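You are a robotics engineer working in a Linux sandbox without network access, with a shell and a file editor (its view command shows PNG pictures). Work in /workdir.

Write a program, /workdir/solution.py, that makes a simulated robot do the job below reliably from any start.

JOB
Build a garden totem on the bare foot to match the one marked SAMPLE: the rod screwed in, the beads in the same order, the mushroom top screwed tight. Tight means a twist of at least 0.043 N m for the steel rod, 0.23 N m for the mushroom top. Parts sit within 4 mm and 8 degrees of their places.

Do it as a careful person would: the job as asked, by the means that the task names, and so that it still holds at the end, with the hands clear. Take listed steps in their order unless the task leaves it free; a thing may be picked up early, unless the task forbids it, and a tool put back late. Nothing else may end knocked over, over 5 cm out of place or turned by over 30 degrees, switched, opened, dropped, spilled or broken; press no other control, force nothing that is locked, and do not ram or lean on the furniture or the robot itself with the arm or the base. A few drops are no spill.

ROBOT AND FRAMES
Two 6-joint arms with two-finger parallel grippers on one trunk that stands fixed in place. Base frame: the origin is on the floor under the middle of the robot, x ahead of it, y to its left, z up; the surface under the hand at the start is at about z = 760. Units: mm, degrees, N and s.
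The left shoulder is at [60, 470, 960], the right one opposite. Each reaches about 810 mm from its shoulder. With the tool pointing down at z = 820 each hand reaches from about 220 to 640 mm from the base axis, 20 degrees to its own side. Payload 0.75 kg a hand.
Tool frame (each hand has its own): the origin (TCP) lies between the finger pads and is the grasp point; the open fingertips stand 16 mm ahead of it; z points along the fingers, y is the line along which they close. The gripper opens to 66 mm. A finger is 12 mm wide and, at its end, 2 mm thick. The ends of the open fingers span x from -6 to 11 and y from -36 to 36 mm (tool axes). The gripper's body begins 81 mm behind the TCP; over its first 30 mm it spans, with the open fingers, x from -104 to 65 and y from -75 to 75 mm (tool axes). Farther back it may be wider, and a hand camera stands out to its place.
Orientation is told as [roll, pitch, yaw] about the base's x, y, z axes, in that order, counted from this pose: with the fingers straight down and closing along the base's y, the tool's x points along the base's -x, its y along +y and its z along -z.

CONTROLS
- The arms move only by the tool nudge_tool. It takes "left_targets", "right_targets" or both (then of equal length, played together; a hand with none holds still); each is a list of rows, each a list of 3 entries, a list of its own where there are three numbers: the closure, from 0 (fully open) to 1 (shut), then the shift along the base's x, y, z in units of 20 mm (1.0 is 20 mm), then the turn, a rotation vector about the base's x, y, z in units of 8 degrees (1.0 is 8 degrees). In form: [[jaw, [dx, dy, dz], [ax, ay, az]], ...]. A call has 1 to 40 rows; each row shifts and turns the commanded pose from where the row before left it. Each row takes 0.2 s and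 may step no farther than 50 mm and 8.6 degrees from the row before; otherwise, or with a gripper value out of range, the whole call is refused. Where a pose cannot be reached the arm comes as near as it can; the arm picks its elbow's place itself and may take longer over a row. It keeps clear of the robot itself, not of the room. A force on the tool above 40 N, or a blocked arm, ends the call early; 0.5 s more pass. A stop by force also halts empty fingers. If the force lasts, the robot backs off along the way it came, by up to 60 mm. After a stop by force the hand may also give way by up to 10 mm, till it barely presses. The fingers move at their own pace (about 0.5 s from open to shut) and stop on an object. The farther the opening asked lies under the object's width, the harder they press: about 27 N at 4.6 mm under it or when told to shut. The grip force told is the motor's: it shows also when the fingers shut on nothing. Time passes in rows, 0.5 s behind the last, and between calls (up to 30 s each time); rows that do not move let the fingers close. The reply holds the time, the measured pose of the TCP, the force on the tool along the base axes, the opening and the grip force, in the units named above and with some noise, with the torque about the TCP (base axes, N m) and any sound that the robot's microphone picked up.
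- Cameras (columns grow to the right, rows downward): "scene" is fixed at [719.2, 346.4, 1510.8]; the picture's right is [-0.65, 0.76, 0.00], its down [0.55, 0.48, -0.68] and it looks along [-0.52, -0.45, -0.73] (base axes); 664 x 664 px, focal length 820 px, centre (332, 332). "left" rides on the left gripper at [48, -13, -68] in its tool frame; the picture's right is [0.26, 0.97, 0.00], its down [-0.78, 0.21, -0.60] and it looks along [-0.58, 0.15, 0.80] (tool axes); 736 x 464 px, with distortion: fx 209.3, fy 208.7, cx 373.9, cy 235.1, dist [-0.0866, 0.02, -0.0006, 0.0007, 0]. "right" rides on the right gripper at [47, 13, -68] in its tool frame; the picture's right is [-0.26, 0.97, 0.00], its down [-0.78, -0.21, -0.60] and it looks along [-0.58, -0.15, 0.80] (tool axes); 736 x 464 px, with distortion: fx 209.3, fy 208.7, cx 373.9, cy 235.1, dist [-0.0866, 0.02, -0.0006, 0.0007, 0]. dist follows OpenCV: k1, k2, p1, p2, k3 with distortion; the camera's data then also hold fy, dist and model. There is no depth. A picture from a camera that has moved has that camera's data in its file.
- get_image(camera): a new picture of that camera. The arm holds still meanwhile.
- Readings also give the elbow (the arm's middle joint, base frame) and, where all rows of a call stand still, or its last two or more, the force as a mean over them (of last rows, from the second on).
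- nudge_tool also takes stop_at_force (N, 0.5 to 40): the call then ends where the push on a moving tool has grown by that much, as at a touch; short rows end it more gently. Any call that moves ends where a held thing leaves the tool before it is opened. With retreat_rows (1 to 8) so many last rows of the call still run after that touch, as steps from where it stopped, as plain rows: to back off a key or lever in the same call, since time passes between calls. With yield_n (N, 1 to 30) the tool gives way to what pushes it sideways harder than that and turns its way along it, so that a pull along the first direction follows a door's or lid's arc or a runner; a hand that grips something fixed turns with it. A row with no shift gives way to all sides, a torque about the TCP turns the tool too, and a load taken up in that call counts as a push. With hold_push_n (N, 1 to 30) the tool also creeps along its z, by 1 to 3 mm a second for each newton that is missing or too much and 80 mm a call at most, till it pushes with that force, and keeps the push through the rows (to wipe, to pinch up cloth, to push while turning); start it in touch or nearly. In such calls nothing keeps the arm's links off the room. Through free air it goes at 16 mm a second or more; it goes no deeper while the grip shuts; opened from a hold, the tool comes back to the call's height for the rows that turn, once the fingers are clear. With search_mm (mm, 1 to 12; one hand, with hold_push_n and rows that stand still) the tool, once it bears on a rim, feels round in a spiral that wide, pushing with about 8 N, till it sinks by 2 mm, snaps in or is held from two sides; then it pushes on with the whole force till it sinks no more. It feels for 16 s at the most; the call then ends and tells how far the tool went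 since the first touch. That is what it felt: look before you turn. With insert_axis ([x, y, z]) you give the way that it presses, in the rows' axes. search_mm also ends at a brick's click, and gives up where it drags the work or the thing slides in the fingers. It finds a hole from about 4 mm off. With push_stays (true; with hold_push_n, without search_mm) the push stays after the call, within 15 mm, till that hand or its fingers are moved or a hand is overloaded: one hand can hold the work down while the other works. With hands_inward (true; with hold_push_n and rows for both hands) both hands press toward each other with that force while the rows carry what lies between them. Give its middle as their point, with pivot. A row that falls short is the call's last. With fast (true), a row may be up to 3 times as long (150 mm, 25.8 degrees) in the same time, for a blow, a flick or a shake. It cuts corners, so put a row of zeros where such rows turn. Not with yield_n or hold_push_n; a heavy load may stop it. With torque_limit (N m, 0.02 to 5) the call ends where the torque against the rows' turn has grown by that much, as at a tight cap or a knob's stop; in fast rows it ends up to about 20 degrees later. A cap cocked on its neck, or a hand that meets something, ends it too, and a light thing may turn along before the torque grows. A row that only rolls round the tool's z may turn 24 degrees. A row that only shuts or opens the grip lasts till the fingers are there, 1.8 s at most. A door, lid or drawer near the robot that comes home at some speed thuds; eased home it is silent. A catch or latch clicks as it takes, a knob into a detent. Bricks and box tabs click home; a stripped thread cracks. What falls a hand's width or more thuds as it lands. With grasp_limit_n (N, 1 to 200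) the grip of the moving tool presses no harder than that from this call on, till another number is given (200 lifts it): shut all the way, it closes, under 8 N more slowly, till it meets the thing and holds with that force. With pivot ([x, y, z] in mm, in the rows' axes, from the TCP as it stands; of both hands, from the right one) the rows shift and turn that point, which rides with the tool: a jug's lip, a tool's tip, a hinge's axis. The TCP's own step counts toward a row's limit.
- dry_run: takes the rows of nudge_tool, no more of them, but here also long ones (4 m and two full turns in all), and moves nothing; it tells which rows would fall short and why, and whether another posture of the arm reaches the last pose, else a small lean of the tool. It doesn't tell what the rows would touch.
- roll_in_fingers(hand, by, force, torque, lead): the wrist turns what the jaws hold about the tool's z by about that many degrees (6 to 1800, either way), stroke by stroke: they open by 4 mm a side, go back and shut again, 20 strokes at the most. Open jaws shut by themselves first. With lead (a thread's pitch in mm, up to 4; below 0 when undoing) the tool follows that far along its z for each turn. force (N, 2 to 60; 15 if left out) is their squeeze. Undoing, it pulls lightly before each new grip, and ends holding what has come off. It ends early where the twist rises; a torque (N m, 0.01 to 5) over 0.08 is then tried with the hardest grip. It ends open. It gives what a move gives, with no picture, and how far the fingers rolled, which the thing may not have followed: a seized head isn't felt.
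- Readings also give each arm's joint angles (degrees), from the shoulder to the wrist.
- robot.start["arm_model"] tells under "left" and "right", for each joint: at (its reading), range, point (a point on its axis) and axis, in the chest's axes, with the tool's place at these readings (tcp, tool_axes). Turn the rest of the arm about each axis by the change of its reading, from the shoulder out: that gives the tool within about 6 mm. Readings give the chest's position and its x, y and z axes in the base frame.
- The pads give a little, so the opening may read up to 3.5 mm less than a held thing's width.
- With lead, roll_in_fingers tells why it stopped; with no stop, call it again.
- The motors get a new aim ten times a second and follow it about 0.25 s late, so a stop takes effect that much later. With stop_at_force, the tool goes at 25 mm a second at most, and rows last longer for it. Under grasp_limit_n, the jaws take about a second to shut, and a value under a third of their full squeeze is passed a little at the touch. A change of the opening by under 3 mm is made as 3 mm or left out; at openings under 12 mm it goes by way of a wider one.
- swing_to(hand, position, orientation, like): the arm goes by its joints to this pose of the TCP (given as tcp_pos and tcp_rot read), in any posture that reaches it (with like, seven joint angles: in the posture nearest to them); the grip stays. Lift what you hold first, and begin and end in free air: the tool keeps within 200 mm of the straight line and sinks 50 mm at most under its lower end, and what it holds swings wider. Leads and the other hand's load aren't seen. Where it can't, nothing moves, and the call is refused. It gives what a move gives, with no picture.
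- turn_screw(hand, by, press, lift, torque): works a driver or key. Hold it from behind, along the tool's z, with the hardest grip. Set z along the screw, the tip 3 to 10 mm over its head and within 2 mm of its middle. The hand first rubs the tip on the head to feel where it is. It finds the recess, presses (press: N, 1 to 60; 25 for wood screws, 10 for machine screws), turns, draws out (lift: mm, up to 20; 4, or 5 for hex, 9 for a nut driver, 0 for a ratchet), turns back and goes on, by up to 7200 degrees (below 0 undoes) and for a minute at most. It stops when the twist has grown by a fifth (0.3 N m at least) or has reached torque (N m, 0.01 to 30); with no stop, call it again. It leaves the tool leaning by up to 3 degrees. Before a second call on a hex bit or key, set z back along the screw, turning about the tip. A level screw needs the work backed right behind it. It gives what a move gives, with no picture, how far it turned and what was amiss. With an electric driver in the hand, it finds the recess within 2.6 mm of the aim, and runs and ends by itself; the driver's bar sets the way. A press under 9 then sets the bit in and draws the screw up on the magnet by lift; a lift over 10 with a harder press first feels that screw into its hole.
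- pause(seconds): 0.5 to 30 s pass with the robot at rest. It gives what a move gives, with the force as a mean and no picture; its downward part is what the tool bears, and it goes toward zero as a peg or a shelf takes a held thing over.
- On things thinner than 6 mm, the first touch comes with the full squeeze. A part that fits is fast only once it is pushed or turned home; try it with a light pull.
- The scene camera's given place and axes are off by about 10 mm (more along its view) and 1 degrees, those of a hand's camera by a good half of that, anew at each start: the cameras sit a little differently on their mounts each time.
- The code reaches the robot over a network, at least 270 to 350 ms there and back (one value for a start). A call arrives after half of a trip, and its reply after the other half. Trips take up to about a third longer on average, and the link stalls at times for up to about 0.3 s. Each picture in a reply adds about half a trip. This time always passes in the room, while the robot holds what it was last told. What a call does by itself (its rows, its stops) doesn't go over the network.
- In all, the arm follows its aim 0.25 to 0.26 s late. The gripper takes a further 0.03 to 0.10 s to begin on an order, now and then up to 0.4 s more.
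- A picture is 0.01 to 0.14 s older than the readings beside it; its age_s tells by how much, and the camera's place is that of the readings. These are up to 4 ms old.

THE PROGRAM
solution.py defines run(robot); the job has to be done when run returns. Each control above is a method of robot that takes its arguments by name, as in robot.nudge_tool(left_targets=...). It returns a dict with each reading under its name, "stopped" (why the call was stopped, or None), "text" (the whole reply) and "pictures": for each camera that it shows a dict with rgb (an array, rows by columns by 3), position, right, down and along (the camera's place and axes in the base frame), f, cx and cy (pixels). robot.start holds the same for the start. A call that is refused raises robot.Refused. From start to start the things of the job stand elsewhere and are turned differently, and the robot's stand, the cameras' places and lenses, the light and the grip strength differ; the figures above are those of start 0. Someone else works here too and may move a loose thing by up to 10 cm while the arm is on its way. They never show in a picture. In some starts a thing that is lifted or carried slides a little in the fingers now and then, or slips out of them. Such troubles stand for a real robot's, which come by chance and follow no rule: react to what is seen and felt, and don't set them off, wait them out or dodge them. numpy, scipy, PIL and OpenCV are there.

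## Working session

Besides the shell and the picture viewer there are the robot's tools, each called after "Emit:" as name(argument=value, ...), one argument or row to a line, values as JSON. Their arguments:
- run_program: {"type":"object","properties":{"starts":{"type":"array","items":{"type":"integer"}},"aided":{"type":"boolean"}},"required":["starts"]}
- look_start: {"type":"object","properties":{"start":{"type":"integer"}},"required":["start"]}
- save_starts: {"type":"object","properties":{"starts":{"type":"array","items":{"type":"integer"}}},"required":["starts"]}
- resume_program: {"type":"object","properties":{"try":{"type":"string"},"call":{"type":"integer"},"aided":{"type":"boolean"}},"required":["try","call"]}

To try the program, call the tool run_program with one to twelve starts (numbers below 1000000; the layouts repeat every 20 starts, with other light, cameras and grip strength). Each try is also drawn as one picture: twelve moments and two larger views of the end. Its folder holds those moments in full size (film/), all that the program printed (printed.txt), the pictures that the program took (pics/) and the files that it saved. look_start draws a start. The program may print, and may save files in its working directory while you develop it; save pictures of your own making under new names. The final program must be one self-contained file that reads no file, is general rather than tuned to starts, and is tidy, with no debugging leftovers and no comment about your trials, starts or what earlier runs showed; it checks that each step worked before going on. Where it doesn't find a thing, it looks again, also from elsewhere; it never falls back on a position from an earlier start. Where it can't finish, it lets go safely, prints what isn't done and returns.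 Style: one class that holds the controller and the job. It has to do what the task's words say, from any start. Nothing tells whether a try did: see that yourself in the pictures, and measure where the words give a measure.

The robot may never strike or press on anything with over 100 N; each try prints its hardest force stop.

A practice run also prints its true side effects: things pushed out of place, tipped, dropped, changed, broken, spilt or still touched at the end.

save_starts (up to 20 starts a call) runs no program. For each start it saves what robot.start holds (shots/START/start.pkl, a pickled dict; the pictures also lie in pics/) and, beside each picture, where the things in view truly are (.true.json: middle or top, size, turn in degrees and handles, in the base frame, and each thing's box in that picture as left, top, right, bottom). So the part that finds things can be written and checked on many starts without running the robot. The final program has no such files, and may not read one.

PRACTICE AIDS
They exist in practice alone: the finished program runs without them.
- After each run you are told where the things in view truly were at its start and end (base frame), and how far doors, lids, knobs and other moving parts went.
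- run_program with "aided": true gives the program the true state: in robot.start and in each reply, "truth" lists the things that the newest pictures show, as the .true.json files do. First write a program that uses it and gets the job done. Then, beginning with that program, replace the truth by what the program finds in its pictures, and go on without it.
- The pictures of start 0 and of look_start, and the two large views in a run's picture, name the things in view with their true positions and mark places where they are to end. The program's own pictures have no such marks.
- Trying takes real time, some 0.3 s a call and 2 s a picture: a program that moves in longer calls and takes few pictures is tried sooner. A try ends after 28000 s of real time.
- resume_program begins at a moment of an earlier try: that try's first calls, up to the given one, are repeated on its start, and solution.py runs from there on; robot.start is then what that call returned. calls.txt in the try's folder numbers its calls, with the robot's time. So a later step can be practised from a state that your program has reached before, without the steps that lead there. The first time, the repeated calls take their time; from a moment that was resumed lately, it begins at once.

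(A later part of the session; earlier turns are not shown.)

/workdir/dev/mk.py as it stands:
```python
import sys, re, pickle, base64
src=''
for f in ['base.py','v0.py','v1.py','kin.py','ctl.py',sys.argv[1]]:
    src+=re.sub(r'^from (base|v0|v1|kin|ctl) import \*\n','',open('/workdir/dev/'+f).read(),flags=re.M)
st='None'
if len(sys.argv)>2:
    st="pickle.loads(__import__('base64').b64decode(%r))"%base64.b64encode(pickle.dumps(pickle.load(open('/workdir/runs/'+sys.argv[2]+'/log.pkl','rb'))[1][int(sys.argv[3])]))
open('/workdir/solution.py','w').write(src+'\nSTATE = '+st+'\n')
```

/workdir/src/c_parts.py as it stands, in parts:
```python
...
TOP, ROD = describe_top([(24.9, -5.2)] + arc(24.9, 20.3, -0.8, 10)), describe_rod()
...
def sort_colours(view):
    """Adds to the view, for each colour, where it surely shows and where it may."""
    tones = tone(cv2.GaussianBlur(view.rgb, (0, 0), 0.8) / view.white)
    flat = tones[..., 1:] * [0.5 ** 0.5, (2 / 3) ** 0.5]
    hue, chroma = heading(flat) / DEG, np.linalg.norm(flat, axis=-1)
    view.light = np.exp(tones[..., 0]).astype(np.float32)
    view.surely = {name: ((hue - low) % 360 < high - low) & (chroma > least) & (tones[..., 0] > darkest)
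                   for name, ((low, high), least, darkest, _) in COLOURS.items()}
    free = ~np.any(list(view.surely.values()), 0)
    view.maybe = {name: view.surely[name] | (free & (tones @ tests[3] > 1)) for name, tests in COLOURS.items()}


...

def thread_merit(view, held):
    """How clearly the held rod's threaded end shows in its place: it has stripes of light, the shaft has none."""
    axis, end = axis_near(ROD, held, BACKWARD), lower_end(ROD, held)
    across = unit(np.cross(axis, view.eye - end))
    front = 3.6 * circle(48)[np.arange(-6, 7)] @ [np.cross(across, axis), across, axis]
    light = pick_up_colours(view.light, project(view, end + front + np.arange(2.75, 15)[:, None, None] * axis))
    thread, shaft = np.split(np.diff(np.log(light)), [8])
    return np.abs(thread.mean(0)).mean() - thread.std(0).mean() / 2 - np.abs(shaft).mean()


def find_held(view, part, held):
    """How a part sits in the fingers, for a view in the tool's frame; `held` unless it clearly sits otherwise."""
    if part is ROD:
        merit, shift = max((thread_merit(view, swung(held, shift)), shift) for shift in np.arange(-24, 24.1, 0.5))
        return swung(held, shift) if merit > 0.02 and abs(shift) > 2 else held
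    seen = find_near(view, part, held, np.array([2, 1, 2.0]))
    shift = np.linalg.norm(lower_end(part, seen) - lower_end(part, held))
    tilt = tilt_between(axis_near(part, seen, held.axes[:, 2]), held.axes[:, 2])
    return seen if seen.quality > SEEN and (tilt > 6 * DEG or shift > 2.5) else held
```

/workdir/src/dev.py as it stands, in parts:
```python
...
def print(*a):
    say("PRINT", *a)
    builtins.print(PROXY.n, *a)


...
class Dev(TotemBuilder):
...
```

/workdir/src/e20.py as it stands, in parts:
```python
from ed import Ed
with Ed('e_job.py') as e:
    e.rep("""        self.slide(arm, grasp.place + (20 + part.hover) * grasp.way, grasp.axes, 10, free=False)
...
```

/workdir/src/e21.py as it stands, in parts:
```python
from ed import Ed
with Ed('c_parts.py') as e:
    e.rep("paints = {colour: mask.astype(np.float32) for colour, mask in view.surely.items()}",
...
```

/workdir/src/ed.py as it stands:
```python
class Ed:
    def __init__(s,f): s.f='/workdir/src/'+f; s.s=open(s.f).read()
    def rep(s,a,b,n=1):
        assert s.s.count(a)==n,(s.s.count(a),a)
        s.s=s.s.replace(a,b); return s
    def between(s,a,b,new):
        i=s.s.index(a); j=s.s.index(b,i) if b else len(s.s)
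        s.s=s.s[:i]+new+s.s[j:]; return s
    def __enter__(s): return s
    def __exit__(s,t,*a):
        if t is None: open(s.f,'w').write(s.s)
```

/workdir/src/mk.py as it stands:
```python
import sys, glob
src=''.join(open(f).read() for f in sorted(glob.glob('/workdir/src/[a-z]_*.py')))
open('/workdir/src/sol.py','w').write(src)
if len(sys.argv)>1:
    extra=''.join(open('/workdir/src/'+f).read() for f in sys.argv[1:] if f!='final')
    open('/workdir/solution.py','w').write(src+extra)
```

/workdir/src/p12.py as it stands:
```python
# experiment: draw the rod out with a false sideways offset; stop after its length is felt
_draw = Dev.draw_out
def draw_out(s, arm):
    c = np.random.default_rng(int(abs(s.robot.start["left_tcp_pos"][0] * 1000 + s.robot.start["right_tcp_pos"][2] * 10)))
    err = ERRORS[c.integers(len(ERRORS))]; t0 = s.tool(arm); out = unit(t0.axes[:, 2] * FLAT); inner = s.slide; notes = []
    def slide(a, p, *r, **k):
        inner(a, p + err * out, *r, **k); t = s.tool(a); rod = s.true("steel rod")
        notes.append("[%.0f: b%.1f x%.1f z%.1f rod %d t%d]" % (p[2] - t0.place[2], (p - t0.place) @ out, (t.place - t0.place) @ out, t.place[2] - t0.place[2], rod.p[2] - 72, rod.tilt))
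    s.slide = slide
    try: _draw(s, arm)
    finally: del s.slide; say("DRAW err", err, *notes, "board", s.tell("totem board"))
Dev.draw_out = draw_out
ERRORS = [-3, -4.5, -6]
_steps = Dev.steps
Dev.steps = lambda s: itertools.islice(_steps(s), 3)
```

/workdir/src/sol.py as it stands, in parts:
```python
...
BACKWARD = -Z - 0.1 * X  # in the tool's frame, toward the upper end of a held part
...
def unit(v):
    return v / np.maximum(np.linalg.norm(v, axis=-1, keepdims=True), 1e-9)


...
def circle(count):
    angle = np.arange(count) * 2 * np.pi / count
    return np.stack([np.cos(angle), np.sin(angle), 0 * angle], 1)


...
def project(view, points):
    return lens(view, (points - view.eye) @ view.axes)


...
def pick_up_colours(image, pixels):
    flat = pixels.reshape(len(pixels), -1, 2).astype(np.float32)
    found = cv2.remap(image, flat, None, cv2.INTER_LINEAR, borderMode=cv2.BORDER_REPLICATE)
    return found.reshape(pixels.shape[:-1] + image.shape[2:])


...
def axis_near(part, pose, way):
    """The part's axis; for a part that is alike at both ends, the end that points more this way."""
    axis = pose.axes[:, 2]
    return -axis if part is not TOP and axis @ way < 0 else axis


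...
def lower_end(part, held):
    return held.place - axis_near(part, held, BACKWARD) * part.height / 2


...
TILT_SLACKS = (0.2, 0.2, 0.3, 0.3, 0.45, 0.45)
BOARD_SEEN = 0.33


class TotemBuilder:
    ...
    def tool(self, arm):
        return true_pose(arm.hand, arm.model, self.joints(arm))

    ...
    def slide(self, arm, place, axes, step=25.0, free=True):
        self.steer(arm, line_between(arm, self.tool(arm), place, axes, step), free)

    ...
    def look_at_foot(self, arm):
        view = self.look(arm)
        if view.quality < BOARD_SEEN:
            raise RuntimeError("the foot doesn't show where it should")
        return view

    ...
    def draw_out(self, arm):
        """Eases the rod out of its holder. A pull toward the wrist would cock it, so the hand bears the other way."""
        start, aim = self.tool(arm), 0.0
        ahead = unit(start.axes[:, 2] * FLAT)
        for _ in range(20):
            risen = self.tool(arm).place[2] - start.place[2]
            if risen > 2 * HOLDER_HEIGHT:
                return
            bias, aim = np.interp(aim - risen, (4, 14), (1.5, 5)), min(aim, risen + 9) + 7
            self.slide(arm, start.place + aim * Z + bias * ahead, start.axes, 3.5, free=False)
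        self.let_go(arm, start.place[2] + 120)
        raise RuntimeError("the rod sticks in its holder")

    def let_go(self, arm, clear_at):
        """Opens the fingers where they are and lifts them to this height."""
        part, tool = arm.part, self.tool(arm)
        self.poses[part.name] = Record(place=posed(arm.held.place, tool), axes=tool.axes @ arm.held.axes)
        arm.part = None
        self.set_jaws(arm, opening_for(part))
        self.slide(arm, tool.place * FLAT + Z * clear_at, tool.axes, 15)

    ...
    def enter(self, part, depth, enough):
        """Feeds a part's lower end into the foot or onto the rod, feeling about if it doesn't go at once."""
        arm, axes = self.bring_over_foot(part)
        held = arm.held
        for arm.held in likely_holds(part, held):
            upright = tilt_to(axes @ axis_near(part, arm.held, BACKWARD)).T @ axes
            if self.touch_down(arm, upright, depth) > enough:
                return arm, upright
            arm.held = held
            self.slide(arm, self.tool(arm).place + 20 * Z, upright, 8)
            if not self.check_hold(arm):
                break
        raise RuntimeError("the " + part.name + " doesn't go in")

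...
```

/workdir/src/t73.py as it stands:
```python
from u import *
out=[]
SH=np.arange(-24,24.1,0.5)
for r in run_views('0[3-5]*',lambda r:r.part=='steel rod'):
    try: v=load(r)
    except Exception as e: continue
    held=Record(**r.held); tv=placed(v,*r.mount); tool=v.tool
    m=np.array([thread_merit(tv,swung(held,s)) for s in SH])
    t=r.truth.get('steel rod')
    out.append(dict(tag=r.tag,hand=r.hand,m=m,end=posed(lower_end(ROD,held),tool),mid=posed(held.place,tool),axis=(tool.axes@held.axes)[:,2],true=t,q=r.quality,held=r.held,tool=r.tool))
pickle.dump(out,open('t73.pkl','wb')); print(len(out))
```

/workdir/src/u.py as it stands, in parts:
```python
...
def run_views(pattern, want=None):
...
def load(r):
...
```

```bash
cd /workdir/src; cat > e22.py <<'E'
from ed import Ed
with Ed('c_parts.py') as e:
    e.rep("    view.light = np.exp(tones[..., 0]).astype(np.float32)\n",
          "    view.tones, view.light = tones.astype(np.float32), np.exp(tones[..., 0]).astype(np.float32)\n")
    e.between('def thread_merit','def find_held','''def thread_merit(view, held):
    """How clearly the held rod's threaded end shows in its place: it is striped, and paler than the plain shaft."""
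    axis, end = axis_near(ROD, held, BACKWARD), lower_end(ROD, held)
    across = unit(np.cross(axis, view.eye - end))
    front = 3.6 * circle(48)[np.arange(-6, 7)] @ [np.cross(across, axis), across, axis]
    tones = pick_up_colours(view.tones, project(view, end + front + np.arange(2.75, 15)[:, None, None] * axis))
    (thread, shaft), pallor = np.split(np.diff(tones[..., 0]), [8]), tones.mean(1) @ [0.1, -0.05, 0]
    stripes = np.abs(thread.mean(0)).mean() - thread.std(0).mean() / 2 - np.abs(shaft).mean()
    return stripes + min(pallor[:8].min() - pallor[9:].max(), 0.03)


''')
    e.rep("merit > 0.02 and","merit > 0.016 and")
E
python3 e22.py; python3 mk.py; cp t73.pkl t73old.pkl; python3 t73.py; cat > t79.py <<'E'
from u import *
A=pickle.load(open('t73old.pkl','rb')); B=pickle.load(open('t73.pkl','rb')); SH=np.arange(-24,24.1,0.5)
def dec(m,t): k=m.argmax(); return SH[k] if m[k]>t and abs(SH[k])>2 else 0
for a,b in zip(A,B):
    da,db=dec(a['m'],.02),dec(b['m'],.016); t=a['true']
    if abs(da-db)>1: print(a['tag'],'z%.0f'%a['end'][2],'old %+.1f (%.3f) new %+.1f (%+.1f %.3f; at0 %.3f)'%(da,a['m'].max(),db,SH[b['m'].argmax()],b['m'].max(),b['m'][48]), 't%d'%t['tilt'] if t and not t['age'] else '')
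E
python3 t79.py
```

```text
583
032/1:143 z21 old +0.0 (0.017) new -3.5 (-3.5 0.037; at0 -0.040) t179
033/208:53 z36 old -2.5 (0.056) new +0.0 (-1.5 0.080; at0 0.057) t0
033/210:26 z120 old +0.0 (0.019) new +10.5 (+10.5 0.049; at0 0.004) t13
033/210:95 z36 old -22.5 (0.024) new +16.5 (+16.5 0.046; at0 -0.009) t20
033/210:111 z51 old -22.0 (0.020) new +13.5 (+13.5 0.030; at0 -0.001) t22
033/210:138 z27 old +0.0 (0.017) new +22.0 (+22.0 0.041; at0 -0.013) t27
043/1008:86 z49 old -7.0 (0.034) new -5.5 (-5.5 0.050; at0 -0.022) t7
044/321:78 z29 old +2.5 (0.057) new +0.0 (+1.5 0.059; at0 0.031) t0
044/333:26 z119 old +0.0 (0.015) new +11.0 (+11.0 0.023; at0 -0.013) t0
044/333:53 z37 old +0.0 (0.014) new +12.0 (+12.0 0.017; at0 0.003) t1
045/330:43 z39 old -11.5 (0.025) new +0.0 (-11.5 0.015; at0 -0.043) t8
045/347:46 z49 old +5.5 (0.035) new +0.0 (-7.0 0.011; at0 -0.007) t3
045/347:49 z121 old +0.0 (0.015) new +5.0 (+5.0 0.029; at0 -0.014) t6
045/347:81 z35 old +0.0 (0.024) new +11.5 (+11.5 0.019; at0 -0.043) t6
045/347:109 z48 old +0.0 (0.011) new -6.0 (-6.0 0.018; at0 -0.016) t2
045/347:122 z49 old +0.0 (0.015) new -3.0 (-3.0 0.022; at0 -0.023) t2
045/347:125 z120 old +0.0 (0.017) new -3.0 (-3.0 0.035; at0 -0.052) t2
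045/347:168 z27 old +6.5 (0.025) new +0.0 (+1.0 0.023; at0 0.008) t0
045/357:23 z118 old +0.0 (0.029) new +3.0 (+3.0 0.049; at0 0.026) t6
045/357:50 z36 old +0.0 (0.013) new +3.5 (+3.5 0.025; at0 0.008) t7
046/359:42 z63 old +0.0 (0.013) new +17.0 (+17.0 0.017; at0 -0.005) t7
046/359:59 z25 old +0.0 (0.058) new -2.5 (-2.5 0.076; at0 -0.041) t0
054/407:61 z30 old +0.0 (0.010) new -5.5 (-5.5 0.021; at0 -0.051) t7
054/407:62 z30 old +0.0 (0.007) new -5.5 (-5.5 0.020; at0 -0.049) t7
054/407:65 z122 old +0.0 (0.020) new -5.5 (-5.5 0.047; at0 -0.042) t7
054/407:123 z30 old +0.0 (0.006) new -5.5 (-5.5 0.017; at0 -0.056) t7
054/407:125 z38 old +0.0 (0.008) new -5.5 (-5.5 0.018; at0 -0.030) t7
054/407:127 z32 old +0.0 (0.020) new -5.5 (-5.5 0.024; at0 -0.080) t6
054/407:136 z30 old +0.0 (0.009) new -5.5 (-5.5 0.018; at0 -0.112) t7
054/407:138 z47 old +15.0 (0.038) new -5.5 (-5.5 0.027; at0 -0.037) t6
054/407:141 z120 old +0.0 (0.013) new -20.0 (-20.0 0.043; at0 -0.014) t24
054/407:168 z27 old +0.0 (0.014) new -20.5 (-20.5 0.027; at0 0.006) t24
054/407:171 z39 old +0.0 (0.013) new -16.0 (-16.0 0.023; at0 -0.026) t24
054/407:183 z51 old +0.0 (0.013) new -16.0 (-16.0 0.032; at0 -0.033) t24
054/407:185 z36 old +0.0 (0.012) new -14.0 (-14.0 0.020; at0 -0.026) t22
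054/407:195 z53 old +0.0 (0.015) new -16.0 (-16.0 0.033; at0 -0.033) t22
054/407:212 z51 old +0.0 (0.009) new -16.0 (-16.0 0.028; at0 -0.033) t27
054/407:215 z122 old +0.0 (0.004) new -16.0 (-16.0 0.030; at0 -0.052) t25
054/407:245 z40 old +0.0 (0.012) new -16.0 (-16.0 0.023; at0 -0.006) t25
054/407:254 z30 old +8.0 (0.026) new +0.0 (-16.5 0.012; at0 -0.064) t25
054/407:256 z52 old +0.0 (0.010) new -15.5 (-15.5 0.025; at0 -0.034) t25
054/407:269 z31 old +8.0 (0.022) new +0.0 (-14.5 0.015; at0 -0.077) t23
054/407:271 z49 old +0.0 (0.011) new -16.0 (-16.0 0.028; at0 -0.015) t22
054/407:292 z123 old +0.0 (0.005) new -15.5 (-15.5 0.023; at0 -0.096) t25
054/407:319 z30 old +0.0 (0.014) new -17.0 (-17.0 0.022; at0 -0.006) t26
054/407:320 z30 old +0.0 (0.011) new -17.0 (-17.0 0.017; at0 -0.006) t26
054/407:322 z42 old +0.0 (0.013) new -16.0 (-16.0 0.028; at0 -0.003) t25
054/407:337 z49 old +0.0 (0.015) new -15.5 (-15.5 0.026; at0 -0.029) t25
054/407:347 z31 old +8.0 (0.030) new +0.0 (-15.0 0.014; at0 -0.061) t23
054/407:349 z51 old +0.0 (0.016) new -16.0 (-16.0 0.034; at0 -0.025) t23
054/407:351 z34 old +0.0 (0.005) new -17.5 (-17.5 0.019; at0 -0.029) t28
```

```bash
cd /workdir/src; cat > t80.py <<'E'
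from u import *
R=run_views('0[3-5]*'); q=np.array([r.quality for r in R]); print(len(q),np.percentile(q,[0,.1,.5,1,2,5,10,50]))
for r in R:
    if r.quality<0.36: print(r.tag,r.hand,'%.2f'%r.quality,r.part,len(r.built),r.tool['place'].round(0))
E
python3 t80.py | head -90
```

```text
6434 [0.   0.02 0.07 0.17 0.23 0.31 0.36 0.52]
030/0:19 left 0.33 None 0 [-11. -83.  57.]
030/2:40 left 0.35 None 0 [-156.  312.  226.]
031/0:16 left 0.32 None 0 [-11. -84.  54.]
031/12:39 left 0.32 None 0 [-100.   70.   40.]
031/12:43 left 0.34 None 0 [-104.   73.   18.]
031/12:61 left 0.31 None 0 [-101.   70.   41.]
031/12:64 left 0.34 None 0 [-101.   70.   16.]
031/12:107 left 0.32 None 0 [-102.   70.   40.]
031/12:110 left 0.31 None 0 [-102.   70.   16.]
031/12:183 left 0.33 None 0 [-101.   70.   43.]
031/12:191 left 0.32 None 0 [-102.   72.   42.]
031/7:33 right 0.35 None 0 [-52. -94.  20.]
032/1:29 left 0.32 None 0 [ 95. -46.  74.]
032/1:31 left 0.29 None 0 [ 96. -60.  36.]
032/1:35 left 0.16 None 0 [ 96. -68.  11.]
032/1:41 left 0.08 steel rod 0 [-122.  189.   48.]
032/1:48 left 0.34 None 0 [-148.  211.  224.]
032/1:51 left 0.21 None 0 [-127.  191.   81.]
032/1:53 left 0.11 None 0 [-127.  188.   40.]
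032/1:55 left 0.18 None 0 [-126.  188.   17.]
032/1:61 left 0.07 steel rod 0 [-126.  191.   47.]
032/1:68 left 0.35 None 0 [-148.  214.  223.]
032/1:71 left 0.21 None 0 [-126.  191.   83.]
032/1:73 left 0.08 None 0 [-125.  189.   41.]
032/1:75 left 0.15 None 0 [-126.  189.   18.]
032/1:81 left 0.08 steel rod 0 [-125.  189.   47.]
032/1:88 left 0.36 None 0 [-148.  214.  225.]
032/1:91 left 0.03 None 0 [-135.  174.   80.]
032/1:93 left 0.06 None 0 [-133.  181.   40.]
032/1:96 left 0.13 None 0 [-129.  186.   17.]
032/1:180 left 0.31 None 0 [-48. 409. 226.]
032/1:214 left 0.32 None 0 [-47. 408. 225.]
032/1:248 left 0.32 None 0 [-47. 408. 226.]
032/1:282 left 0.32 None 0 [-47. 407. 226.]
032/4:55 right 0.31 None 0 [ 78. -74.  20.]
032/4:77 right 0.33 None 0 [ 86. -69.  22.]
032/4:113 right 0.31 None 0 [ 83. -71.  22.]
033/200:164 left 0.33 None 1 [-121.   -5.   21.]
033/200:181 left 0.33 None 1 [-120.   -1.   21.]
033/200:208 left 0.36 None 2 [-122. -102.   45.]
033/200:211 left 0.27 None 2 [-120. -102.   21.]
033/200:241 right 0.33 None 3 [ 60. -96.  25.]
033/200:266 left 0.29 None 4 [-121.  282.   76.]
033/200:268 left 0.25 None 4 [-120.  282.   37.]
033/200:270 left 0.20 None 4 [-121.  282.    9.]
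033/200:284 left 0.33 None 4 [-118.  279.   76.]
033/200:286 left 0.28 None 4 [-119.  280.   35.]
033/200:289 left 0.21 None 4 [-117.  279.   10.]
033/200:323 left 0.34 None 5 [ 25. 118.  21.]
033/200:373 right 0.33 None 6 [-56. 200.  23.]
033/200:389 right 0.34 None 6 [-54. 200.  24.]
033/201:167 left 0.33 None 1 [-128.  -87.   20.]
033/201:355 left 0.20 None 4 [ 53. 283.  76.]
033/201:357 left 0.17 None 4 [ 51. 281.  34.]
033/201:360 left 0.17 None 4 [ 51. 279.  10.]
033/201:373 left 0.29 None 4 [ 51. 274.  75.]
033/201:375 left 0.27 None 4 [ 53. 275.  36.]
033/201:379 left 0.29 None 4 [ 52. 277.  10.]
033/201:403 left 0.27 None 5 [-158.  109.   76.]
033/201:405 left 0.13 None 5 [-157.  111.   33.]
033/201:408 left 0.08 None 5 [-157.  111.    9.]
033/201:424 left 0.28 None 5 [-154.  110.   75.]
033/201:426 left 0.17 None 5 [-156.  113.   33.]
033/201:430 left 0.05 None 5 [-155.  112.    9.]
033/203:158 left 0.33 None 1 [-164.  -84.   19.]
033/203:197 left 0.27 None 2 [ 65. 263.  78.]
033/203:200 left 0.30 None 2 [ 72. 272.  75.]
033/203:202 left 0.24 None 2 [ 71. 275.  36.]
033/203:204 left 0.25 None 2 [ 71. 275.  11.]
033/203:236 left 0.32 None 3 [  36. -105.   25.]
033/205:206 left 0.34 None 1 [-165. -136.   19.]
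033/205:244 left 0.31 None 1 [-47. 414. 226.]
033/205:278 left 0.30 None 1 [-48. 416. 228.]
033/205:312 left 0.32 None 1 [-48. 416. 227.]
033/205:346 left 0.31 None 1 [-48. 415. 227.]
033/205:380 left 0.33 None 1 [-49. 416. 228.]
033/206:244 right 0.32 None 2 [-60. 263.  11.]
033/206:306 right 0.34 None 4 [-104.    1.   20.]
033/206:323 right 0.33 None 4 [-103.    2.   20.]
033/206:338 right 0.31 None 4 [-100.    0.   45.]
033/206:340 right 0.29 None 4 [-100.    1.   19.]
033/206:362 right 0.33 None 5 [-127.  190.   88.]
033/206:364 right 0.25 None 5 [-127.  193.   46.]
033/206:366 right 0.23 None 5 [-127.  192.   21.]
033/206:377 right 0.32 None 5 [-129.  191.   85.]
033/206:379 right 0.26 None 5 [-128.  190.   46.]
033/206:381 right 0.23 None 5 [-128.  191.   20.]
033/206:426 right 0.32 None 6 [ 5. 86. 25.]
033/208:155 right 0.32 None 1 [-112.  122.   48.]Traceback (most recent call last):
  File "/workdir/src/t80.py", line 4, in <module>
    if r.quality<0.36: print(r.tag,r.hand,'%.2f'%r.quality,r.part,len(r.built),r.tool['place'].round(0))
                       ~~~~~^^^^^^^^^^^^^^^^^^^^^^^^^^^^^^^^^^^^^^^^^^^^^^^^^^^^^^^^^^^^^^^^^^^^^^^^^^^^
BrokenPipeError: [Errno 32] Broken pipe
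```

```bash
cd /workdir/src; cat > t80.py <<'E'
from u import *
R=[r for r in run_views('0[3-5]*') if np.linalg.norm(r.tool['place'][:2])<22]; q=np.array([r.quality for r in R]); print(len(q),np.percentile(q,[0,.1,.5,1,2,5,10,50]))
for r in R:
    if r.quality<0.39: print(r.tag,r.hand,'%.2f'%r.quality,r.part,len(r.built),r.tool['place'].round(0))
E
python3 t80.py | head -70
```

```text
2723 [0.3  0.33 0.39 0.41 0.42 0.45 0.47 0.54]
033/200:406 right 0.39 None 6 [  0.  -2. 233.]
034/215:73 left 0.39 steel rod 0 [-1.  1. 80.]
035/231:418 left 0.38 None 7 [ -3.   3. 234.]
036/239:509 right 0.36 None 7 [ -5.  -1. 236.]
043/1001:332 right 0.37 green bead 3 [ -2.  -3. 178.]
043/1001:336 right 0.35 None 3 [ -2.  -2. 198.]
054/407:61 left 0.33 steel rod 0 [ 7. 11. 85.]
054/407:62 left 0.31 steel rod 0 [ 7. 11. 85.]
054/407:92 left 0.30 steel rod 0 [ 8. 11. 85.]
054/407:122 left 0.34 steel rod 0 [ 7. 10. 84.]
054/407:123 left 0.33 steel rod 0 [ 7. 10. 85.]
054/407:125 left 0.38 steel rod 0 [ 7. 11. 92.]
054/407:127 left 0.34 steel rod 0 [-0.  5. 86.]
054/407:136 left 0.36 steel rod 0 [-1.  1. 84.]
```

```bash
cd /workdir/src; cat > e23.py <<'E'
from ed import Ed
with Ed('e_job.py') as e:
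    e.rep("BOARD_SEEN = 0.33\n","BOARD_SEEN, BOARD_GLIMPSED = 0.33, 0.24  # shares of its edges\n")
    e.rep("        if view.quality < BOARD_SEEN:\n            raise","        if view.quality < BOARD_GLIMPSED:\n            raise")
    e.rep("self.let_go(arm, start.place[2] + 120)","self.let_go(arm, start.place[2] + 65)")
    e.rep("self.slide(arm, self.tool(arm).place + 20 * Z, upright, 8)","self.slide(arm, self.tool(arm).place + part.hover * Z, upright, 8)")
E
python3 e23.py; grep -n "def grasp_with" -A22 d_room.py
cat > p13.py <<'E'
# experiment: the first drawing-out gives up at once
_draw0 = Dev.draw_out
def draw_out0(s, arm):
    if hasattr(s, "gave_up"): return _draw0(s, arm)
    s.gave_up = True; start = s.tool(arm)
    s.slide(arm, start.place + 5 * Z, start.axes, 3.5, free=False)
    s.let_go(arm, start.place[2] + 65)
    raise RuntimeError("the rod sticks in its holder (faked)")
Dev.draw_out = draw_out0
E
python3 mk.py dev.py p12.py p13.py; awk 'length>120' sol.py
```

```text
138:def grasp_with(part, pose, axes, maps):
139-    """Where these tool axes take a part, with the fingertips just clear of the ground; None if they can't."""
140-    way = unit(Z - axes[:, 1] * axes[2, 1])
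141-    place = pose.place + axis_near(part, pose, Z) * part.grip_level - axes @ GRIP_POINT
142-    tips = box((-1, 4, 9), np.linspace(2 * part.radius - 3, opening_for(part) + 4, 6) / 2, (16,))
143-    lack = 2.5 - headroom(maps[2], place + np.r_[tips, tips * [1, -1, 1]] @ axes.T).min()
144-    place = place + way * max(lack, 0) / way[2]
145-    return Record(place=place, axes=axes, way=way, pose=pose, lack=max(lack, 0)) if lack < 8 else None
146-
147-
148-def times_tried(pose, earlier):
149-    return sum(old.arm is pose.arm and np.linalg.norm(old.place - pose.place) < 15
150-               and (old.axes * pose.axes).sum() > 1 + 2 * np.cos(25 * DEG) for old in earlier)
151-
152-
153-def pinched(pose, tool):
154-    """How a part in this pose sits in the tool once the fingers have shut and squared it."""
155-    axes = tool.axes.T @ pose.axes
156-    return Record(place=(pose.place - tool.place) @ tool.axes * [1, 0, 1],
157-                  axes=turn(np.cross(axes[:, 2], axes[:, 2] * [1, 0, 1])) @ axes)
158-
159-
160-def likely_holds(part, held):
```

Emit:
run_program(
  starts=[407,413,427,428,420,430],
  aided=true,
)

```text
start 407: the program ran to its end; ended at 144 s after 97 calls; force stops 0; side effects: none; picture: runs/055_start407/film.png
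truly, at the start (base frame, mm): blue bead middle [402.0, -65.0, 785.0], turned -94.0 degrees; yellow bead middle [555.0, 155.0, 778.0], turned -90.0 degrees; green bead middle [416.0, 46.0, 788.0], turned -88.0 degrees; pink bead middle [550.0, 341.0, 768.0], turned 26.0 degrees; purple bead middle [399.0, 156.0, 783.0], turned -176.0 degrees; steel rod middle [515.0, -35.0, 842.0], turned -90.0 degrees; mushroom top middle [475.0, 146.0, 790.0], turned -84.0 degrees; sample totem middle [557.0, -135.0, 866.0], turned -90.0 degrees; totem board middle [495.0, 50.0, 780.0], turned -90.0 degrees; bare totem foot middle [525.0, 50.0, 785.0], turned -90.0 degrees
truly, at the end (base frame, mm): blue bead middle [402.0, -65.0, 785.0], turned -94.0 degrees; yellow bead middle [555.0, 155.0, 778.0], turned -90.0 degrees; green bead middle [416.0, 46.0, 788.0], turned -88.0 degrees; pink bead middle [550.0, 341.0, 768.0], turned 26.0 degrees; purple bead middle [399.0, 156.0, 783.0], turned -176.0 degrees; steel rod middle [526.0, 49.0, 869.0], turned -117.0 degrees; mushroom top middle [475.0, 146.0, 790.0], turned -84.0 degrees
23 Trouble: the rod sticks in its holder (faked)

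start 413: the program ran to its end; ended at 157 s after 100 calls; force stops 0; side effects: none; picture: runs/055_start413/film.png
truly, at the start (base frame, mm): blue bead middle [520.0, -38.0, 785.0], turned 10.0 degrees; yellow bead middle [451.0, 125.0, 768.0], turned 1.0 degrees; green bead middle [511.0, -130.0, 788.0], turned 46.0 degrees; pink bead middle [417.0, -93.0, 776.0], turned 42.0 degrees; purple bead middle [584.0, -288.0, 773.0], turned 37.0 degrees; steel rod middle [672.0, -155.0, 842.0], turned -45.0 degrees; mushroom top middle [346.0, 50.0, 780.0], turned -104.0 degrees; totem board middle [598.0, -109.0, 780.0], turned -45.0 degrees; bare totem foot middle [619.0, -88.0, 785.0], turned -45.0 degrees; phone middle [619.0, 242.0, 765.0], turned -81.0 degrees
truly, at the end (base frame, mm): blue bead middle [520.0, -38.0, 785.0], turned 10.0 degrees; yellow bead middle [451.0, 125.0, 768.0], turned 1.0 degrees; green bead middle [511.0, -130.0, 788.0], turned 46.0 degrees; pink bead middle [417.0, -93.0, 776.0], turned 42.0 degrees; purple bead middle [584.0, -288.0, 773.0], turned 37.0 degrees; steel rod middle [619.0, -88.0, 869.0], turned -69.0 degrees; mushroom top middle [346.0, 50.0, 780.0], turned -104.0 degrees
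24 Trouble: the rod sticks in its holder (faked)

start 427: the program ran to its end; ended at 150 s after 98 calls; force stops 0; side effects: none; picture: runs/055_start427/film.png
truly, at the start (base frame, mm): blue bead middle [402.0, -65.0, 785.0], turned -94.0 degrees; yellow bead middle [555.0, 155.0, 778.0], turned -90.0 degrees; green bead middle [416.0, 46.0, 788.0], turned -88.0 degrees; pink bead middle [550.0, 341.0, 768.0], turned 26.0 degrees; purple bead middle [399.0, 156.0, 783.0], turned -176.0 degrees; steel rod middle [515.0, -35.0, 842.0], turned -90.0 degrees; mushroom top middle [475.0, 146.0, 790.0], turned -84.0 degrees; sample totem middle [557.0, -135.0, 866.0], turned -90.0 degrees; totem board middle [495.0, 50.0, 780.0], turned -90.0 degrees; bare totem foot middle [525.0, 50.0, 785.0], turned -90.0 degrees
truly, at the end (base frame, mm): blue bead middle [401.0, -64.0, 785.0], turned -94.0 degrees; yellow bead middle [554.0, 156.0, 778.0], turned -90.0 degrees; green bead middle [415.0, 47.0, 788.0], turned -88.0 degrees; pink bead middle [550.0, 341.0, 768.0], turned 26.0 degrees; purple bead middle [398.0, 157.0, 783.0], turned -176.0 degrees; steel rod middle [524.0, 51.0, 869.0], turned -117.0 degrees; mushroom top middle [474.0, 147.0, 790.0], turned -84.0 degrees
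22 Trouble: the rod sticks in its holder (faked)

start 428: the program ran to its end; ended at 169 s after 103 calls; force stops 0; side effects: none; picture: runs/055_start428/film.png
truly, at the start (base frame, mm): blue bead middle [314.0, 73.0, 785.0], turned -24.0 degrees; yellow bead middle [424.0, 65.0, 778.0], turned 66.0 degrees; green bead middle [296.0, -96.0, 788.0], turned 5.0 degrees; pink bead middle [408.0, 145.0, 778.0], turned 88.0 degrees; purple bead middle [486.0, 134.0, 783.0], turned 172.0 degrees; steel rod middle [415.0, -135.0, 842.0], turned -90.0 degrees; mushroom top middle [293.0, -7.0, 790.0], turned -123.0 degrees; sample totem middle [457.0, -235.0, 866.0], turned -90.0 degrees; bare totem foot middle [425.0, -50.0, 785.0], turned -90.0 degrees; totem board middle [395.0, -50.0, 780.0], turned -90.0 degrees; painted plate middle [699.0, -118.0, 771.0], turned -90.0 degrees
truly, at the end (base frame, mm): blue bead middle [313.0, 72.0, 785.0], turned -24.0 degrees; yellow bead middle [423.0, 64.0, 778.0], turned 66.0 degrees; green bead middle [295.0, -97.0, 788.0], turned 5.0 degrees; pink bead middle [407.0, 144.0, 778.0], turned 88.0 degrees; purple bead middle [485.0, 133.0, 783.0], turned 172.0 degrees; steel rod middle [424.0, -51.0, 869.0], turned -56.0 degrees; mushroom top middle [292.0, -8.0, 790.0], turned -123.0 degrees; sample totem middle [455.0, -236.0, 866.0], turned -90.0 degrees
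23 Trouble: the rod sticks in its holder (faked)

start 420: the program ran to its end; ended at 155 s after 96 calls; force stops 0; side effects: none; picture: runs/055_start420/film.png
truly, at the start (base frame, mm): blue bead middle [305.0, -56.0, 785.0], turned 60.0 degrees; yellow bead middle [306.0, -153.0, 778.0], turned -118.0 degrees; green bead middle [484.0, -146.0, 788.0], turned -23.0 degrees; pink bead middle [303.0, 231.0, 768.0], turned 177.0 degrees; purple bead middle [450.0, 66.0, 783.0], turned -89.0 degrees; steel rod middle [415.0, -135.0, 842.0], turned -90.0 degrees; mushroom top middle [369.0, 152.0, 790.0], turned -52.0 degrees; sample totem middle [457.0, -235.0, 866.0], turned -90.0 degrees; bare totem foot middle [425.0, -50.0, 785.0], turned -90.0 degrees; totem board middle [395.0, -50.0, 780.0], turned -90.0 degrees; phone middle [659.0, 183.0, 765.0], turned -126.0 degrees; painted plate middle [699.0, -117.0, 771.0], turned -90.0 degrees
truly, at the end (base frame, mm): blue bead middle [304.0, -57.0, 785.0], turned 59.0 degrees; yellow bead middle [305.0, -154.0, 778.0], turned -118.0 degrees; green bead middle [483.0, -147.0, 788.0], turned -23.0 degrees; pink bead middle [303.0, 231.0, 768.0], turned 177.0 degrees; purple bead middle [449.0, 65.0, 783.0], turned -89.0 degrees; steel rod middle [424.0, -51.0, 869.0], turned -56.0 degrees; mushroom top middle [368.0, 151.0, 790.0], turned -52.0 degrees; sample totem middle [456.0, -236.0, 866.0], turned -90.0 degrees
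22 Trouble: the rod sticks in its holder (faked)

start 430: the program ran to its end; ended at 155 s after 101 calls; force stops 0; side effects: none; picture: runs/055_start430/film.png
truly, at the start (base frame, mm): blue bead middle [306.0, -134.0, 785.0], turned 2.0 degrees; yellow bead middle [425.0, 201.0, 773.0], turned 107.0 degrees; green bead middle [470.0, -150.0, 788.0], turned -137.0 degrees; pink bead middle [267.0, 134.0, 773.0], turned 167.0 degrees; purple bead middle [416.0, 123.0, 783.0], turned -10.0 degrees; steel rod middle [415.0, -135.0, 842.0], turned -90.0 degrees; mushroom top middle [298.0, -27.0, 790.0], turned -89.0 degrees; sample totem middle [457.0, -235.0, 866.0], turned -90.0 degrees; bare totem foot middle [425.0, -50.0, 785.0], turned -90.0 degrees; totem board middle [395.0, -50.0, 780.0], turned -90.0 degrees; phone middle [659.0, 183.0, 765.0], turned -126.0 degrees
truly, at the end (base frame, mm): blue bead middle [304.0, -131.0, 785.0], turned 2.0 degrees; yellow bead middle [424.0, 204.0, 773.0], turned 105.0 degrees; green bead middle [468.0, -147.0, 788.0], turned -137.0 degrees; pink bead middle [266.0, 135.0, 773.0], turned 170.0 degrees; purple bead middle [415.0, 126.0, 783.0], turned -11.0 degrees; steel rod middle [424.0, -48.0, 869.0], turned -86.0 degrees; mushroom top middle [296.0, -24.0, 790.0], turned -89.0 degrees; sample totem middle [455.0, -232.0, 866.0], turned -90.0 degrees
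27 Trouble: the rod sticks in its holder (faked)
```

```bash
cd /workdir/src; python3 stats.py 055; grep -h "hold changed" /workdir/runs/055*/log.txt | cut -c1-170; python3 mk.py dev.py
```

```text
407 st:a2P2H!(3.2)
413 st:a2P2H!(3.5)
420 st:a2P2H!(3.4)
427 st:a2P2H!(3.3)
428 st:a2P2H!(3.3)
430 st:a2P2H!(3.7)
  77   114      hold changed pose([-12.1  -0.  -13.8] z[-0.53, -0.0, -0.85]) -> pose([-10.1  -0.  -15.1] z[-0.45, -0.0, -0.89]) est [  7.7  10.9 102. ]
  80   125      hold changed pose([-13.9  -0.  -12.5] z[-0.64, 0.0, -0.77]) -> pose([-12.6  -0.  -13.5] z[-0.59, 0.0, -0.81]) est [  1.7  12.5 102. ]
  77   125      hold changed pose([-11.4  -0.  -13.1] z[-0.53, 0.0, -0.85]) -> pose([ -9.5  -0.  -14.3] z[-0.45, 0.0, -0.89]) est [ -8.1   7.4 102. ]
  78   118      hold changed pose([ -9.7   0.  -12.4] z[-0.53, 0.0, -0.85]) -> pose([ -8.7   0.  -13. ] z[-0.49, 0.0, -0.87]) est [  8.2   9.8 102. ]
  83   138      hold changed pose([ -9.7   0.  -12.8] z[-0.53, -0.0, -0.84]) -> pose([ -8.    0.  -13.7] z[-0.46, -0.0, -0.89]) est [ -9.2   6.6 101.9]
  83   128      hold changed pose([-14.3   0.  -12.3] z[-0.64, -0.0, -0.77]) -> pose([-12.6   0.  -13.6] z[-0.58, -0.0, -0.82]) est [ 11.4   8.4 101.9]
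```

Emit:
run_program(
  starts=[440,441,442,443,444,445,446,447,448,449],
  aided=true,
)

```text
start 440: the program ran to its end; ended at 810 s after 435 calls; force stops 0; side effects: none; picture: runs/056_start440/film.png
truly, at the start (base frame, mm): blue bead middle [305.0, -56.0, 785.0], turned 60.0 degrees; yellow bead middle [306.0, -153.0, 778.0], turned -118.0 degrees; green bead middle [484.0, -146.0, 788.0], turned -23.0 degrees; pink bead middle [303.0, 231.0, 768.0], turned 177.0 degrees; purple bead middle [450.0, 66.0, 783.0], turned -89.0 degrees; steel rod middle [415.0, -135.0, 842.0], turned -90.0 degrees; mushroom top middle [369.0, 152.0, 790.0], turned -52.0 degrees; sample totem middle [457.0, -235.0, 866.0], turned -90.0 degrees; bare totem foot middle [425.0, -50.0, 785.0], turned -90.0 degrees; totem board middle [395.0, -50.0, 780.0], turned -90.0 degrees
truly, at the end (base frame, mm): blue bead middle [425.0, -51.0, 815.0], turned 49.0 degrees; yellow bead middle [425.0, -52.0, 838.0], turned -99.0 degrees; green bead middle [424.0, -52.0, 863.0], turned 81.0 degrees; pink bead middle [423.0, -51.0, 889.0], turned -125.0 degrees; purple bead middle [423.0, -51.0, 909.0], turned -99.0 degrees; steel rod middle [424.0, -51.0, 862.0], turned -85.0 degrees; mushroom top middle [424.0, -51.0, 942.0], turned -162.0 degrees; sample totem middle [457.0, -235.0, 866.0], turned -90.0 degrees
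truly, parts that move: phone side button slides from 0 (shut) to 1 (open) mm: -0 at the start, -0 to -0 on the way, -0 at the end

start 441: the program ran to its end; ended at 670 s after 394 calls; force stops 0; side effects: none; picture: runs/056_start441/film.png
truly, at the start (base frame, mm): blue bead middle [348.0, 12.0, 785.0], turned 70.0 degrees; yellow bead middle [464.0, 265.0, 778.0], turned 45.0 degrees; green bead middle [318.0, -141.0, 780.0], turned 175.0 degrees; pink bead middle [526.0, 380.0, 768.0], turned -165.0 degrees; purple bead middle [312.0, 212.0, 777.0], turned 86.0 degrees; steel rod middle [465.0, 15.0, 842.0], turned -90.0 degrees; mushroom top middle [383.0, 100.0, 790.0], turned -101.0 degrees; bare totem foot middle [475.0, 100.0, 785.0], turned -90.0 degrees; totem board middle [445.0, 100.0, 780.0], turned -90.0 degrees; sample totem middle [507.0, -85.0, 866.0], turned -90.0 degrees
truly, at the end (base frame, mm): blue bead middle [475.0, 100.0, 815.0], turned 100.0 degrees; yellow bead middle [475.0, 100.0, 838.0], turned 30.0 degrees; green bead middle [474.0, 99.0, 863.0], turned -155.0 degrees; pink bead middle [474.0, 99.0, 889.0], turned -145.0 degrees; purple bead middle [475.0, 100.0, 909.0], turned 33.0 degrees; mushroom top middle [475.0, 99.0, 942.0], turned -166.0 degrees

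start 442: the program ran to its end; ended at 697 s after 399 calls; force stops 0; side effects: none; picture: runs/056_start442/film.png
truly, at the start (base frame, mm): blue bead middle [262.0, 85.0, 785.0], turned 23.0 degrees; yellow bead middle [254.0, 208.0, 778.0], turned 34.0 degrees; green bead middle [256.0, -92.0, 788.0], turned -90.0 degrees; pink bead middle [348.0, 326.0, 778.0], turned 165.0 degrees; purple bead middle [413.0, 9.0, 783.0], turned -170.0 degrees; steel rod middle [365.0, 15.0, 842.0], turned -90.0 degrees; mushroom top middle [453.0, 183.0, 790.0], turned 75.0 degrees; sample totem middle [407.0, -85.0, 866.0], turned -90.0 degrees; bare totem foot middle [375.0, 100.0, 785.0], turned -90.0 degrees; totem board middle [345.0, 100.0, 780.0], turned -90.0 degrees; phone middle [609.0, 333.0, 765.0], turned -126.0 degrees; painted plate middle [649.0, 32.0, 771.0], turned -90.0 degrees; braided cord middle [633.0, -310.0, 766.0]
truly, at the end (base frame, mm): blue bead middle [375.0, 100.0, 815.0], turned 33.0 degrees; yellow bead middle [375.0, 100.0, 838.0], turned 36.0 degrees; green bead middle [376.0, 99.0, 863.0], turned -62.0 degrees; pink bead middle [375.0, 100.0, 889.0], turned 143.0 degrees; purple bead middle [376.0, 99.0, 909.0], turned 175.0 degrees; mushroom top middle [375.0, 100.0, 942.0], turned -44.0 degrees; dusty tile middle [555.0, -550.0, 763.0], turned -104.0 degrees

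start 443: the program ran to its end; ended at 712 s after 406 calls; force stops 0; side effects: none; picture: runs/056_start443/film.png
truly, at the start (base frame, mm): blue bead middle [265.0, -36.0, 780.0], turned 18.0 degrees; yellow bead middle [497.0, 324.0, 768.0], turned -156.0 degrees; green bead middle [460.0, -55.0, 788.0], turned 160.0 degrees; pink bead middle [349.0, 273.0, 778.0], turned -24.0 degrees; purple bead middle [380.0, 132.0, 783.0], turned -90.0 degrees; steel rod middle [415.0, -35.0, 842.0], turned -90.0 degrees; mushroom top middle [379.0, 194.0, 790.0], turned -93.0 degrees; sample totem middle [457.0, -135.0, 866.0], turned -90.0 degrees; bare totem foot middle [425.0, 50.0, 785.0], turned -90.0 degrees; totem board middle [395.0, 50.0, 780.0], turned -90.0 degrees; painted plate middle [699.0, -18.0, 771.0], turned -90.0 degrees
truly, at the end (base frame, mm): blue bead middle [425.0, 50.0, 815.0], turned 129.0 degrees; yellow bead middle [426.0, 49.0, 838.0], turned -129.0 degrees; green bead middle [425.0, 49.0, 863.0], turned 147.0 degrees; pink bead middle [425.0, 50.0, 889.0], turned -37.0 degrees; purple bead middle [425.0, 49.0, 909.0], turned -43.0 degrees; mushroom top middle [425.0, 49.0, 942.0], turned 149.0 degrees
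320 Trouble: the purple bead doesn't show on the totem

start 444: the program ran to its end; ended at 917 s after 450 calls; force stops 0; side effects: none; picture: runs/056_start444/film.png
truly, at the start (base frame, mm): blue bead middle [380.0, -115.0, 785.0], turned -90.0 degrees; yellow bead middle [547.0, 184.0, 778.0], turned -47.0 degrees; green bead middle [317.0, 58.0, 780.0], turned 138.0 degrees; pink bead middle [384.0, 275.0, 768.0], turned -115.0 degrees; purple bead middle [374.0, -44.0, 783.0], turned 72.0 degrees; steel rod middle [465.0, -85.0, 842.0], turned -90.0 degrees; mushroom top middle [396.0, 98.0, 790.0], turned -19.0 degrees; sample totem middle [507.0, -185.0, 866.0], turned -90.0 degrees; bare totem foot middle [475.0, 0.0, 785.0], turned -90.0 degrees; totem board middle [445.0, 0.0, 780.0], turned -90.0 degrees; painted plate middle [749.0, -68.0, 771.0], turned -90.0 degrees
truly, at the end (base frame, mm): blue bead middle [476.0, 1.0, 815.0], turned -78.0 degrees; yellow bead middle [475.0, 1.0, 838.0], turned -64.0 degrees; green bead middle [475.0, 1.0, 863.0], turned 121.0 degrees; pink bead middle [476.0, 1.0, 889.0], turned 97.0 degrees; purple bead middle [476.0, 0.0, 909.0], turned 74.0 degrees; mushroom top middle [476.0, 1.0, 942.0], turned -114.0 degrees

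start 445: the program ran to its end; ended at 918 s after 460 calls; force stops 0; side effects: none; picture: runs/056_start445/film.png
truly, at the start (base frame, mm): blue bead middle [314.0, -138.0, 780.0], turned -167.0 degrees; yellow bead middle [549.0, 191.0, 778.0], turned -170.0 degrees; green bead middle [420.0, -188.0, 788.0], turned -76.0 degrees; pink bead middle [417.0, 248.0, 774.0], turned -22.0 degrees; purple bead middle [346.0, 105.0, 783.0], turned 134.0 degrees; steel rod middle [465.0, -85.0, 842.0], turned -90.0 degrees; mushroom top middle [365.0, -43.0, 790.0], turned -147.0 degrees; sample totem middle [507.0, -185.0, 866.0], turned -90.0 degrees; bare totem foot middle [475.0, 0.0, 785.0], turned -90.0 degrees; totem board middle [445.0, 0.0, 780.0], turned -90.0 degrees; phone middle [709.0, 233.0, 765.0], turned -126.0 degrees
truly, at the end (base frame, mm): blue bead middle [475.0, 0.0, 815.0], turned -112.0 degrees; yellow bead middle [475.0, 1.0, 838.0], turned 173.0 degrees; green bead middle [475.0, -1.0, 863.0], turned -17.0 degrees; pink bead middle [475.0, 0.0, 889.0], turned 102.0 degrees; purple bead middle [475.0, 0.0, 909.0], turned 118.0 degrees; mushroom top middle [475.0, 0.0, 942.0], turned 119.0 degrees

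start 446: the program ran to its end; ended at 726 s after 394 calls; force stops 0; side effects: none; picture: runs/056_start446/film.png
truly, at the start (base frame, mm): blue bead middle [306.0, -317.0, 785.0], turned -117.0 degrees; yellow bead middle [308.0, 71.0, 768.0], turned 58.0 degrees; green bead middle [321.0, -419.0, 788.0], turned 47.0 degrees; pink bead middle [271.0, -199.0, 778.0], turned -116.0 degrees; purple bead middle [249.0, -8.0, 783.0], turned 154.0 degrees; steel rod middle [365.0, -285.0, 842.0], turned -90.0 degrees; mushroom top middle [378.0, -118.0, 790.0], turned 85.0 degrees; sample totem middle [407.0, -385.0, 866.0], turned -90.0 degrees; bare totem foot middle [375.0, -200.0, 785.0], turned -90.0 degrees; totem board middle [345.0, -200.0, 780.0], turned -90.0 degrees; phone middle [609.0, 33.0, 765.0], turned -126.0 degrees; painted plate middle [649.0, -268.0, 771.0], turned -90.0 degrees; braided cord middle [633.0, -610.0, 766.0]; phone side button middle [652.0, 28.0, 765.0], slid to -0.0 (shut 0.0, open 1.0)
truly, at the end (base frame, mm): blue bead middle [375.0, -199.0, 815.0], turned -94.0 degrees; yellow bead middle [375.0, -200.0, 838.0], turned 19.0 degrees; green bead middle [375.0, -200.0, 863.0], turned 109.0 degrees; pink bead middle [375.0, -199.0, 889.0], turned -119.0 degrees; purple bead middle [375.0, -200.0, 909.0], turned 131.0 degrees; steel rod middle [376.0, -199.0, 862.0], turned 10.0 degrees; mushroom top middle [376.0, -199.0, 942.0], turned 125.0 degrees; sample totem middle [408.0, -384.0, 866.0], turned -90.0 degrees; bare totem foot middle [376.0, -199.0, 785.0], turned -89.0 degrees; totem board middle [346.0, -199.0, 780.0], turned -90.0 degrees
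truly, parts that move: phone side button slides from 0 (shut) to 1 (open) mm: -0 at the start, -0 to -0 on the way, -0 at the end

start 447: the program ran to its end; ended at 935 s after 463 calls; force stops 0; side effects: none; picture: runs/056_start447/film.png
truly, at the start (base frame, mm): blue bead middle [402.0, -65.0, 785.0], turned -94.0 degrees; yellow bead middle [555.0, 155.0, 778.0], turned -90.0 degrees; green bead middle [416.0, 46.0, 788.0], turned -88.0 degrees; pink bead middle [550.0, 341.0, 768.0], turned 26.0 degrees; purple bead middle [399.0, 156.0, 783.0], turned -176.0 degrees; steel rod middle [515.0, -35.0, 842.0], turned -90.0 degrees; mushroom top middle [475.0, 146.0, 790.0], turned -84.0 degrees; totem board middle [495.0, 50.0, 780.0], turned -90.0 degrees; bare totem foot middle [525.0, 50.0, 785.0], turned -90.0 degrees; sample totem middle [557.0, -135.0, 866.0], turned -90.0 degrees
truly, at the end (base frame, mm): blue bead middle [526.0, 51.0, 815.0], turned -76.0 degrees; yellow bead middle [526.0, 49.0, 838.0], turned -116.0 degrees; green bead middle [526.0, 51.0, 863.0], turned -100.0 degrees; pink bead middle [526.0, 51.0, 889.0], turned 25.0 degrees; purple bead middle [526.0, 50.0, 909.0], turned 153.0 degrees; mushroom top middle [526.0, 50.0, 942.0], turned -141.0 degrees

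start 448: the program ran to its end; ended at 829 s after 465 calls; force stops 0; side effects: none; picture: runs/056_start448/film.png
truly, at the start (base frame, mm): blue bead middle [314.0, 73.0, 785.0], turned -24.0 degrees; yellow bead middle [424.0, 65.0, 778.0], turned 66.0 degrees; green bead middle [296.0, -96.0, 788.0], turned 5.0 degrees; pink bead middle [408.0, 145.0, 778.0], turned 88.0 degrees; purple bead middle [486.0, 134.0, 783.0], turned 172.0 degrees; steel rod middle [415.0, -135.0, 842.0], turned -90.0 degrees; mushroom top middle [293.0, -7.0, 790.0], turned -123.0 degrees; sample totem middle [457.0, -235.0, 866.0], turned -90.0 degrees; bare totem foot middle [425.0, -50.0, 785.0], turned -90.0 degrees; totem board middle [395.0, -50.0, 780.0], turned -90.0 degrees
truly, at the end (base frame, mm): blue bead middle [425.0, -49.0, 815.0], turned -35.0 degrees; yellow bead middle [426.0, -49.0, 838.0], turned 64.0 degrees; green bead middle [425.0, -49.0, 863.0], turned 3.0 degrees; pink bead middle [426.0, -49.0, 889.0], turned 111.0 degrees; purple bead middle [426.0, -49.0, 909.0], turned 169.0 degrees; mushroom top middle [426.0, -50.0, 942.0], turned 147.0 degrees; sample totem middle [457.0, -235.0, 866.0], turned -90.0 degrees
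truly, parts that move: phone side button slides from 0 (shut) to 1 (open) mm: -0 at the start, -0 to -0 on the way, -0 at the end

start 449: the program ran to its end; ended at 959 s after 479 calls; force stops 0; side effects: none; picture: runs/056_start449/film.png
truly, at the start (base frame, mm): blue bead middle [439.0, -23.0, 785.0], turned -19.0 degrees; yellow bead middle [375.0, 160.0, 775.0], turned -100.0 degrees; green bead middle [468.0, -123.0, 788.0], turned 126.0 degrees; pink bead middle [507.0, 176.0, 778.0], turned -101.0 degrees; purple bead middle [362.0, -134.0, 773.0], turned 143.0 degrees; steel rod middle [515.0, -35.0, 842.0], turned -90.0 degrees; mushroom top middle [439.0, 70.0, 790.0], turned 1.0 degrees; totem board middle [495.0, 50.0, 780.0], turned -90.0 degrees; bare totem foot middle [525.0, 50.0, 785.0], turned -90.0 degrees; sample totem middle [557.0, -135.0, 866.0], turned -90.0 degrees
truly, at the end (base frame, mm): blue bead middle [525.0, 51.0, 815.0], turned -51.0 degrees; yellow bead middle [525.0, 51.0, 838.0], turned -2.0 degrees; green bead middle [525.0, 51.0, 863.0], turned 140.0 degrees; pink bead middle [526.0, 52.0, 889.0], turned -111.0 degrees; purple bead middle [526.0, 52.0, 909.0], turned -168.0 degrees; mushroom top middle [526.0, 51.0, 942.0], turned -79.0 degrees
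```

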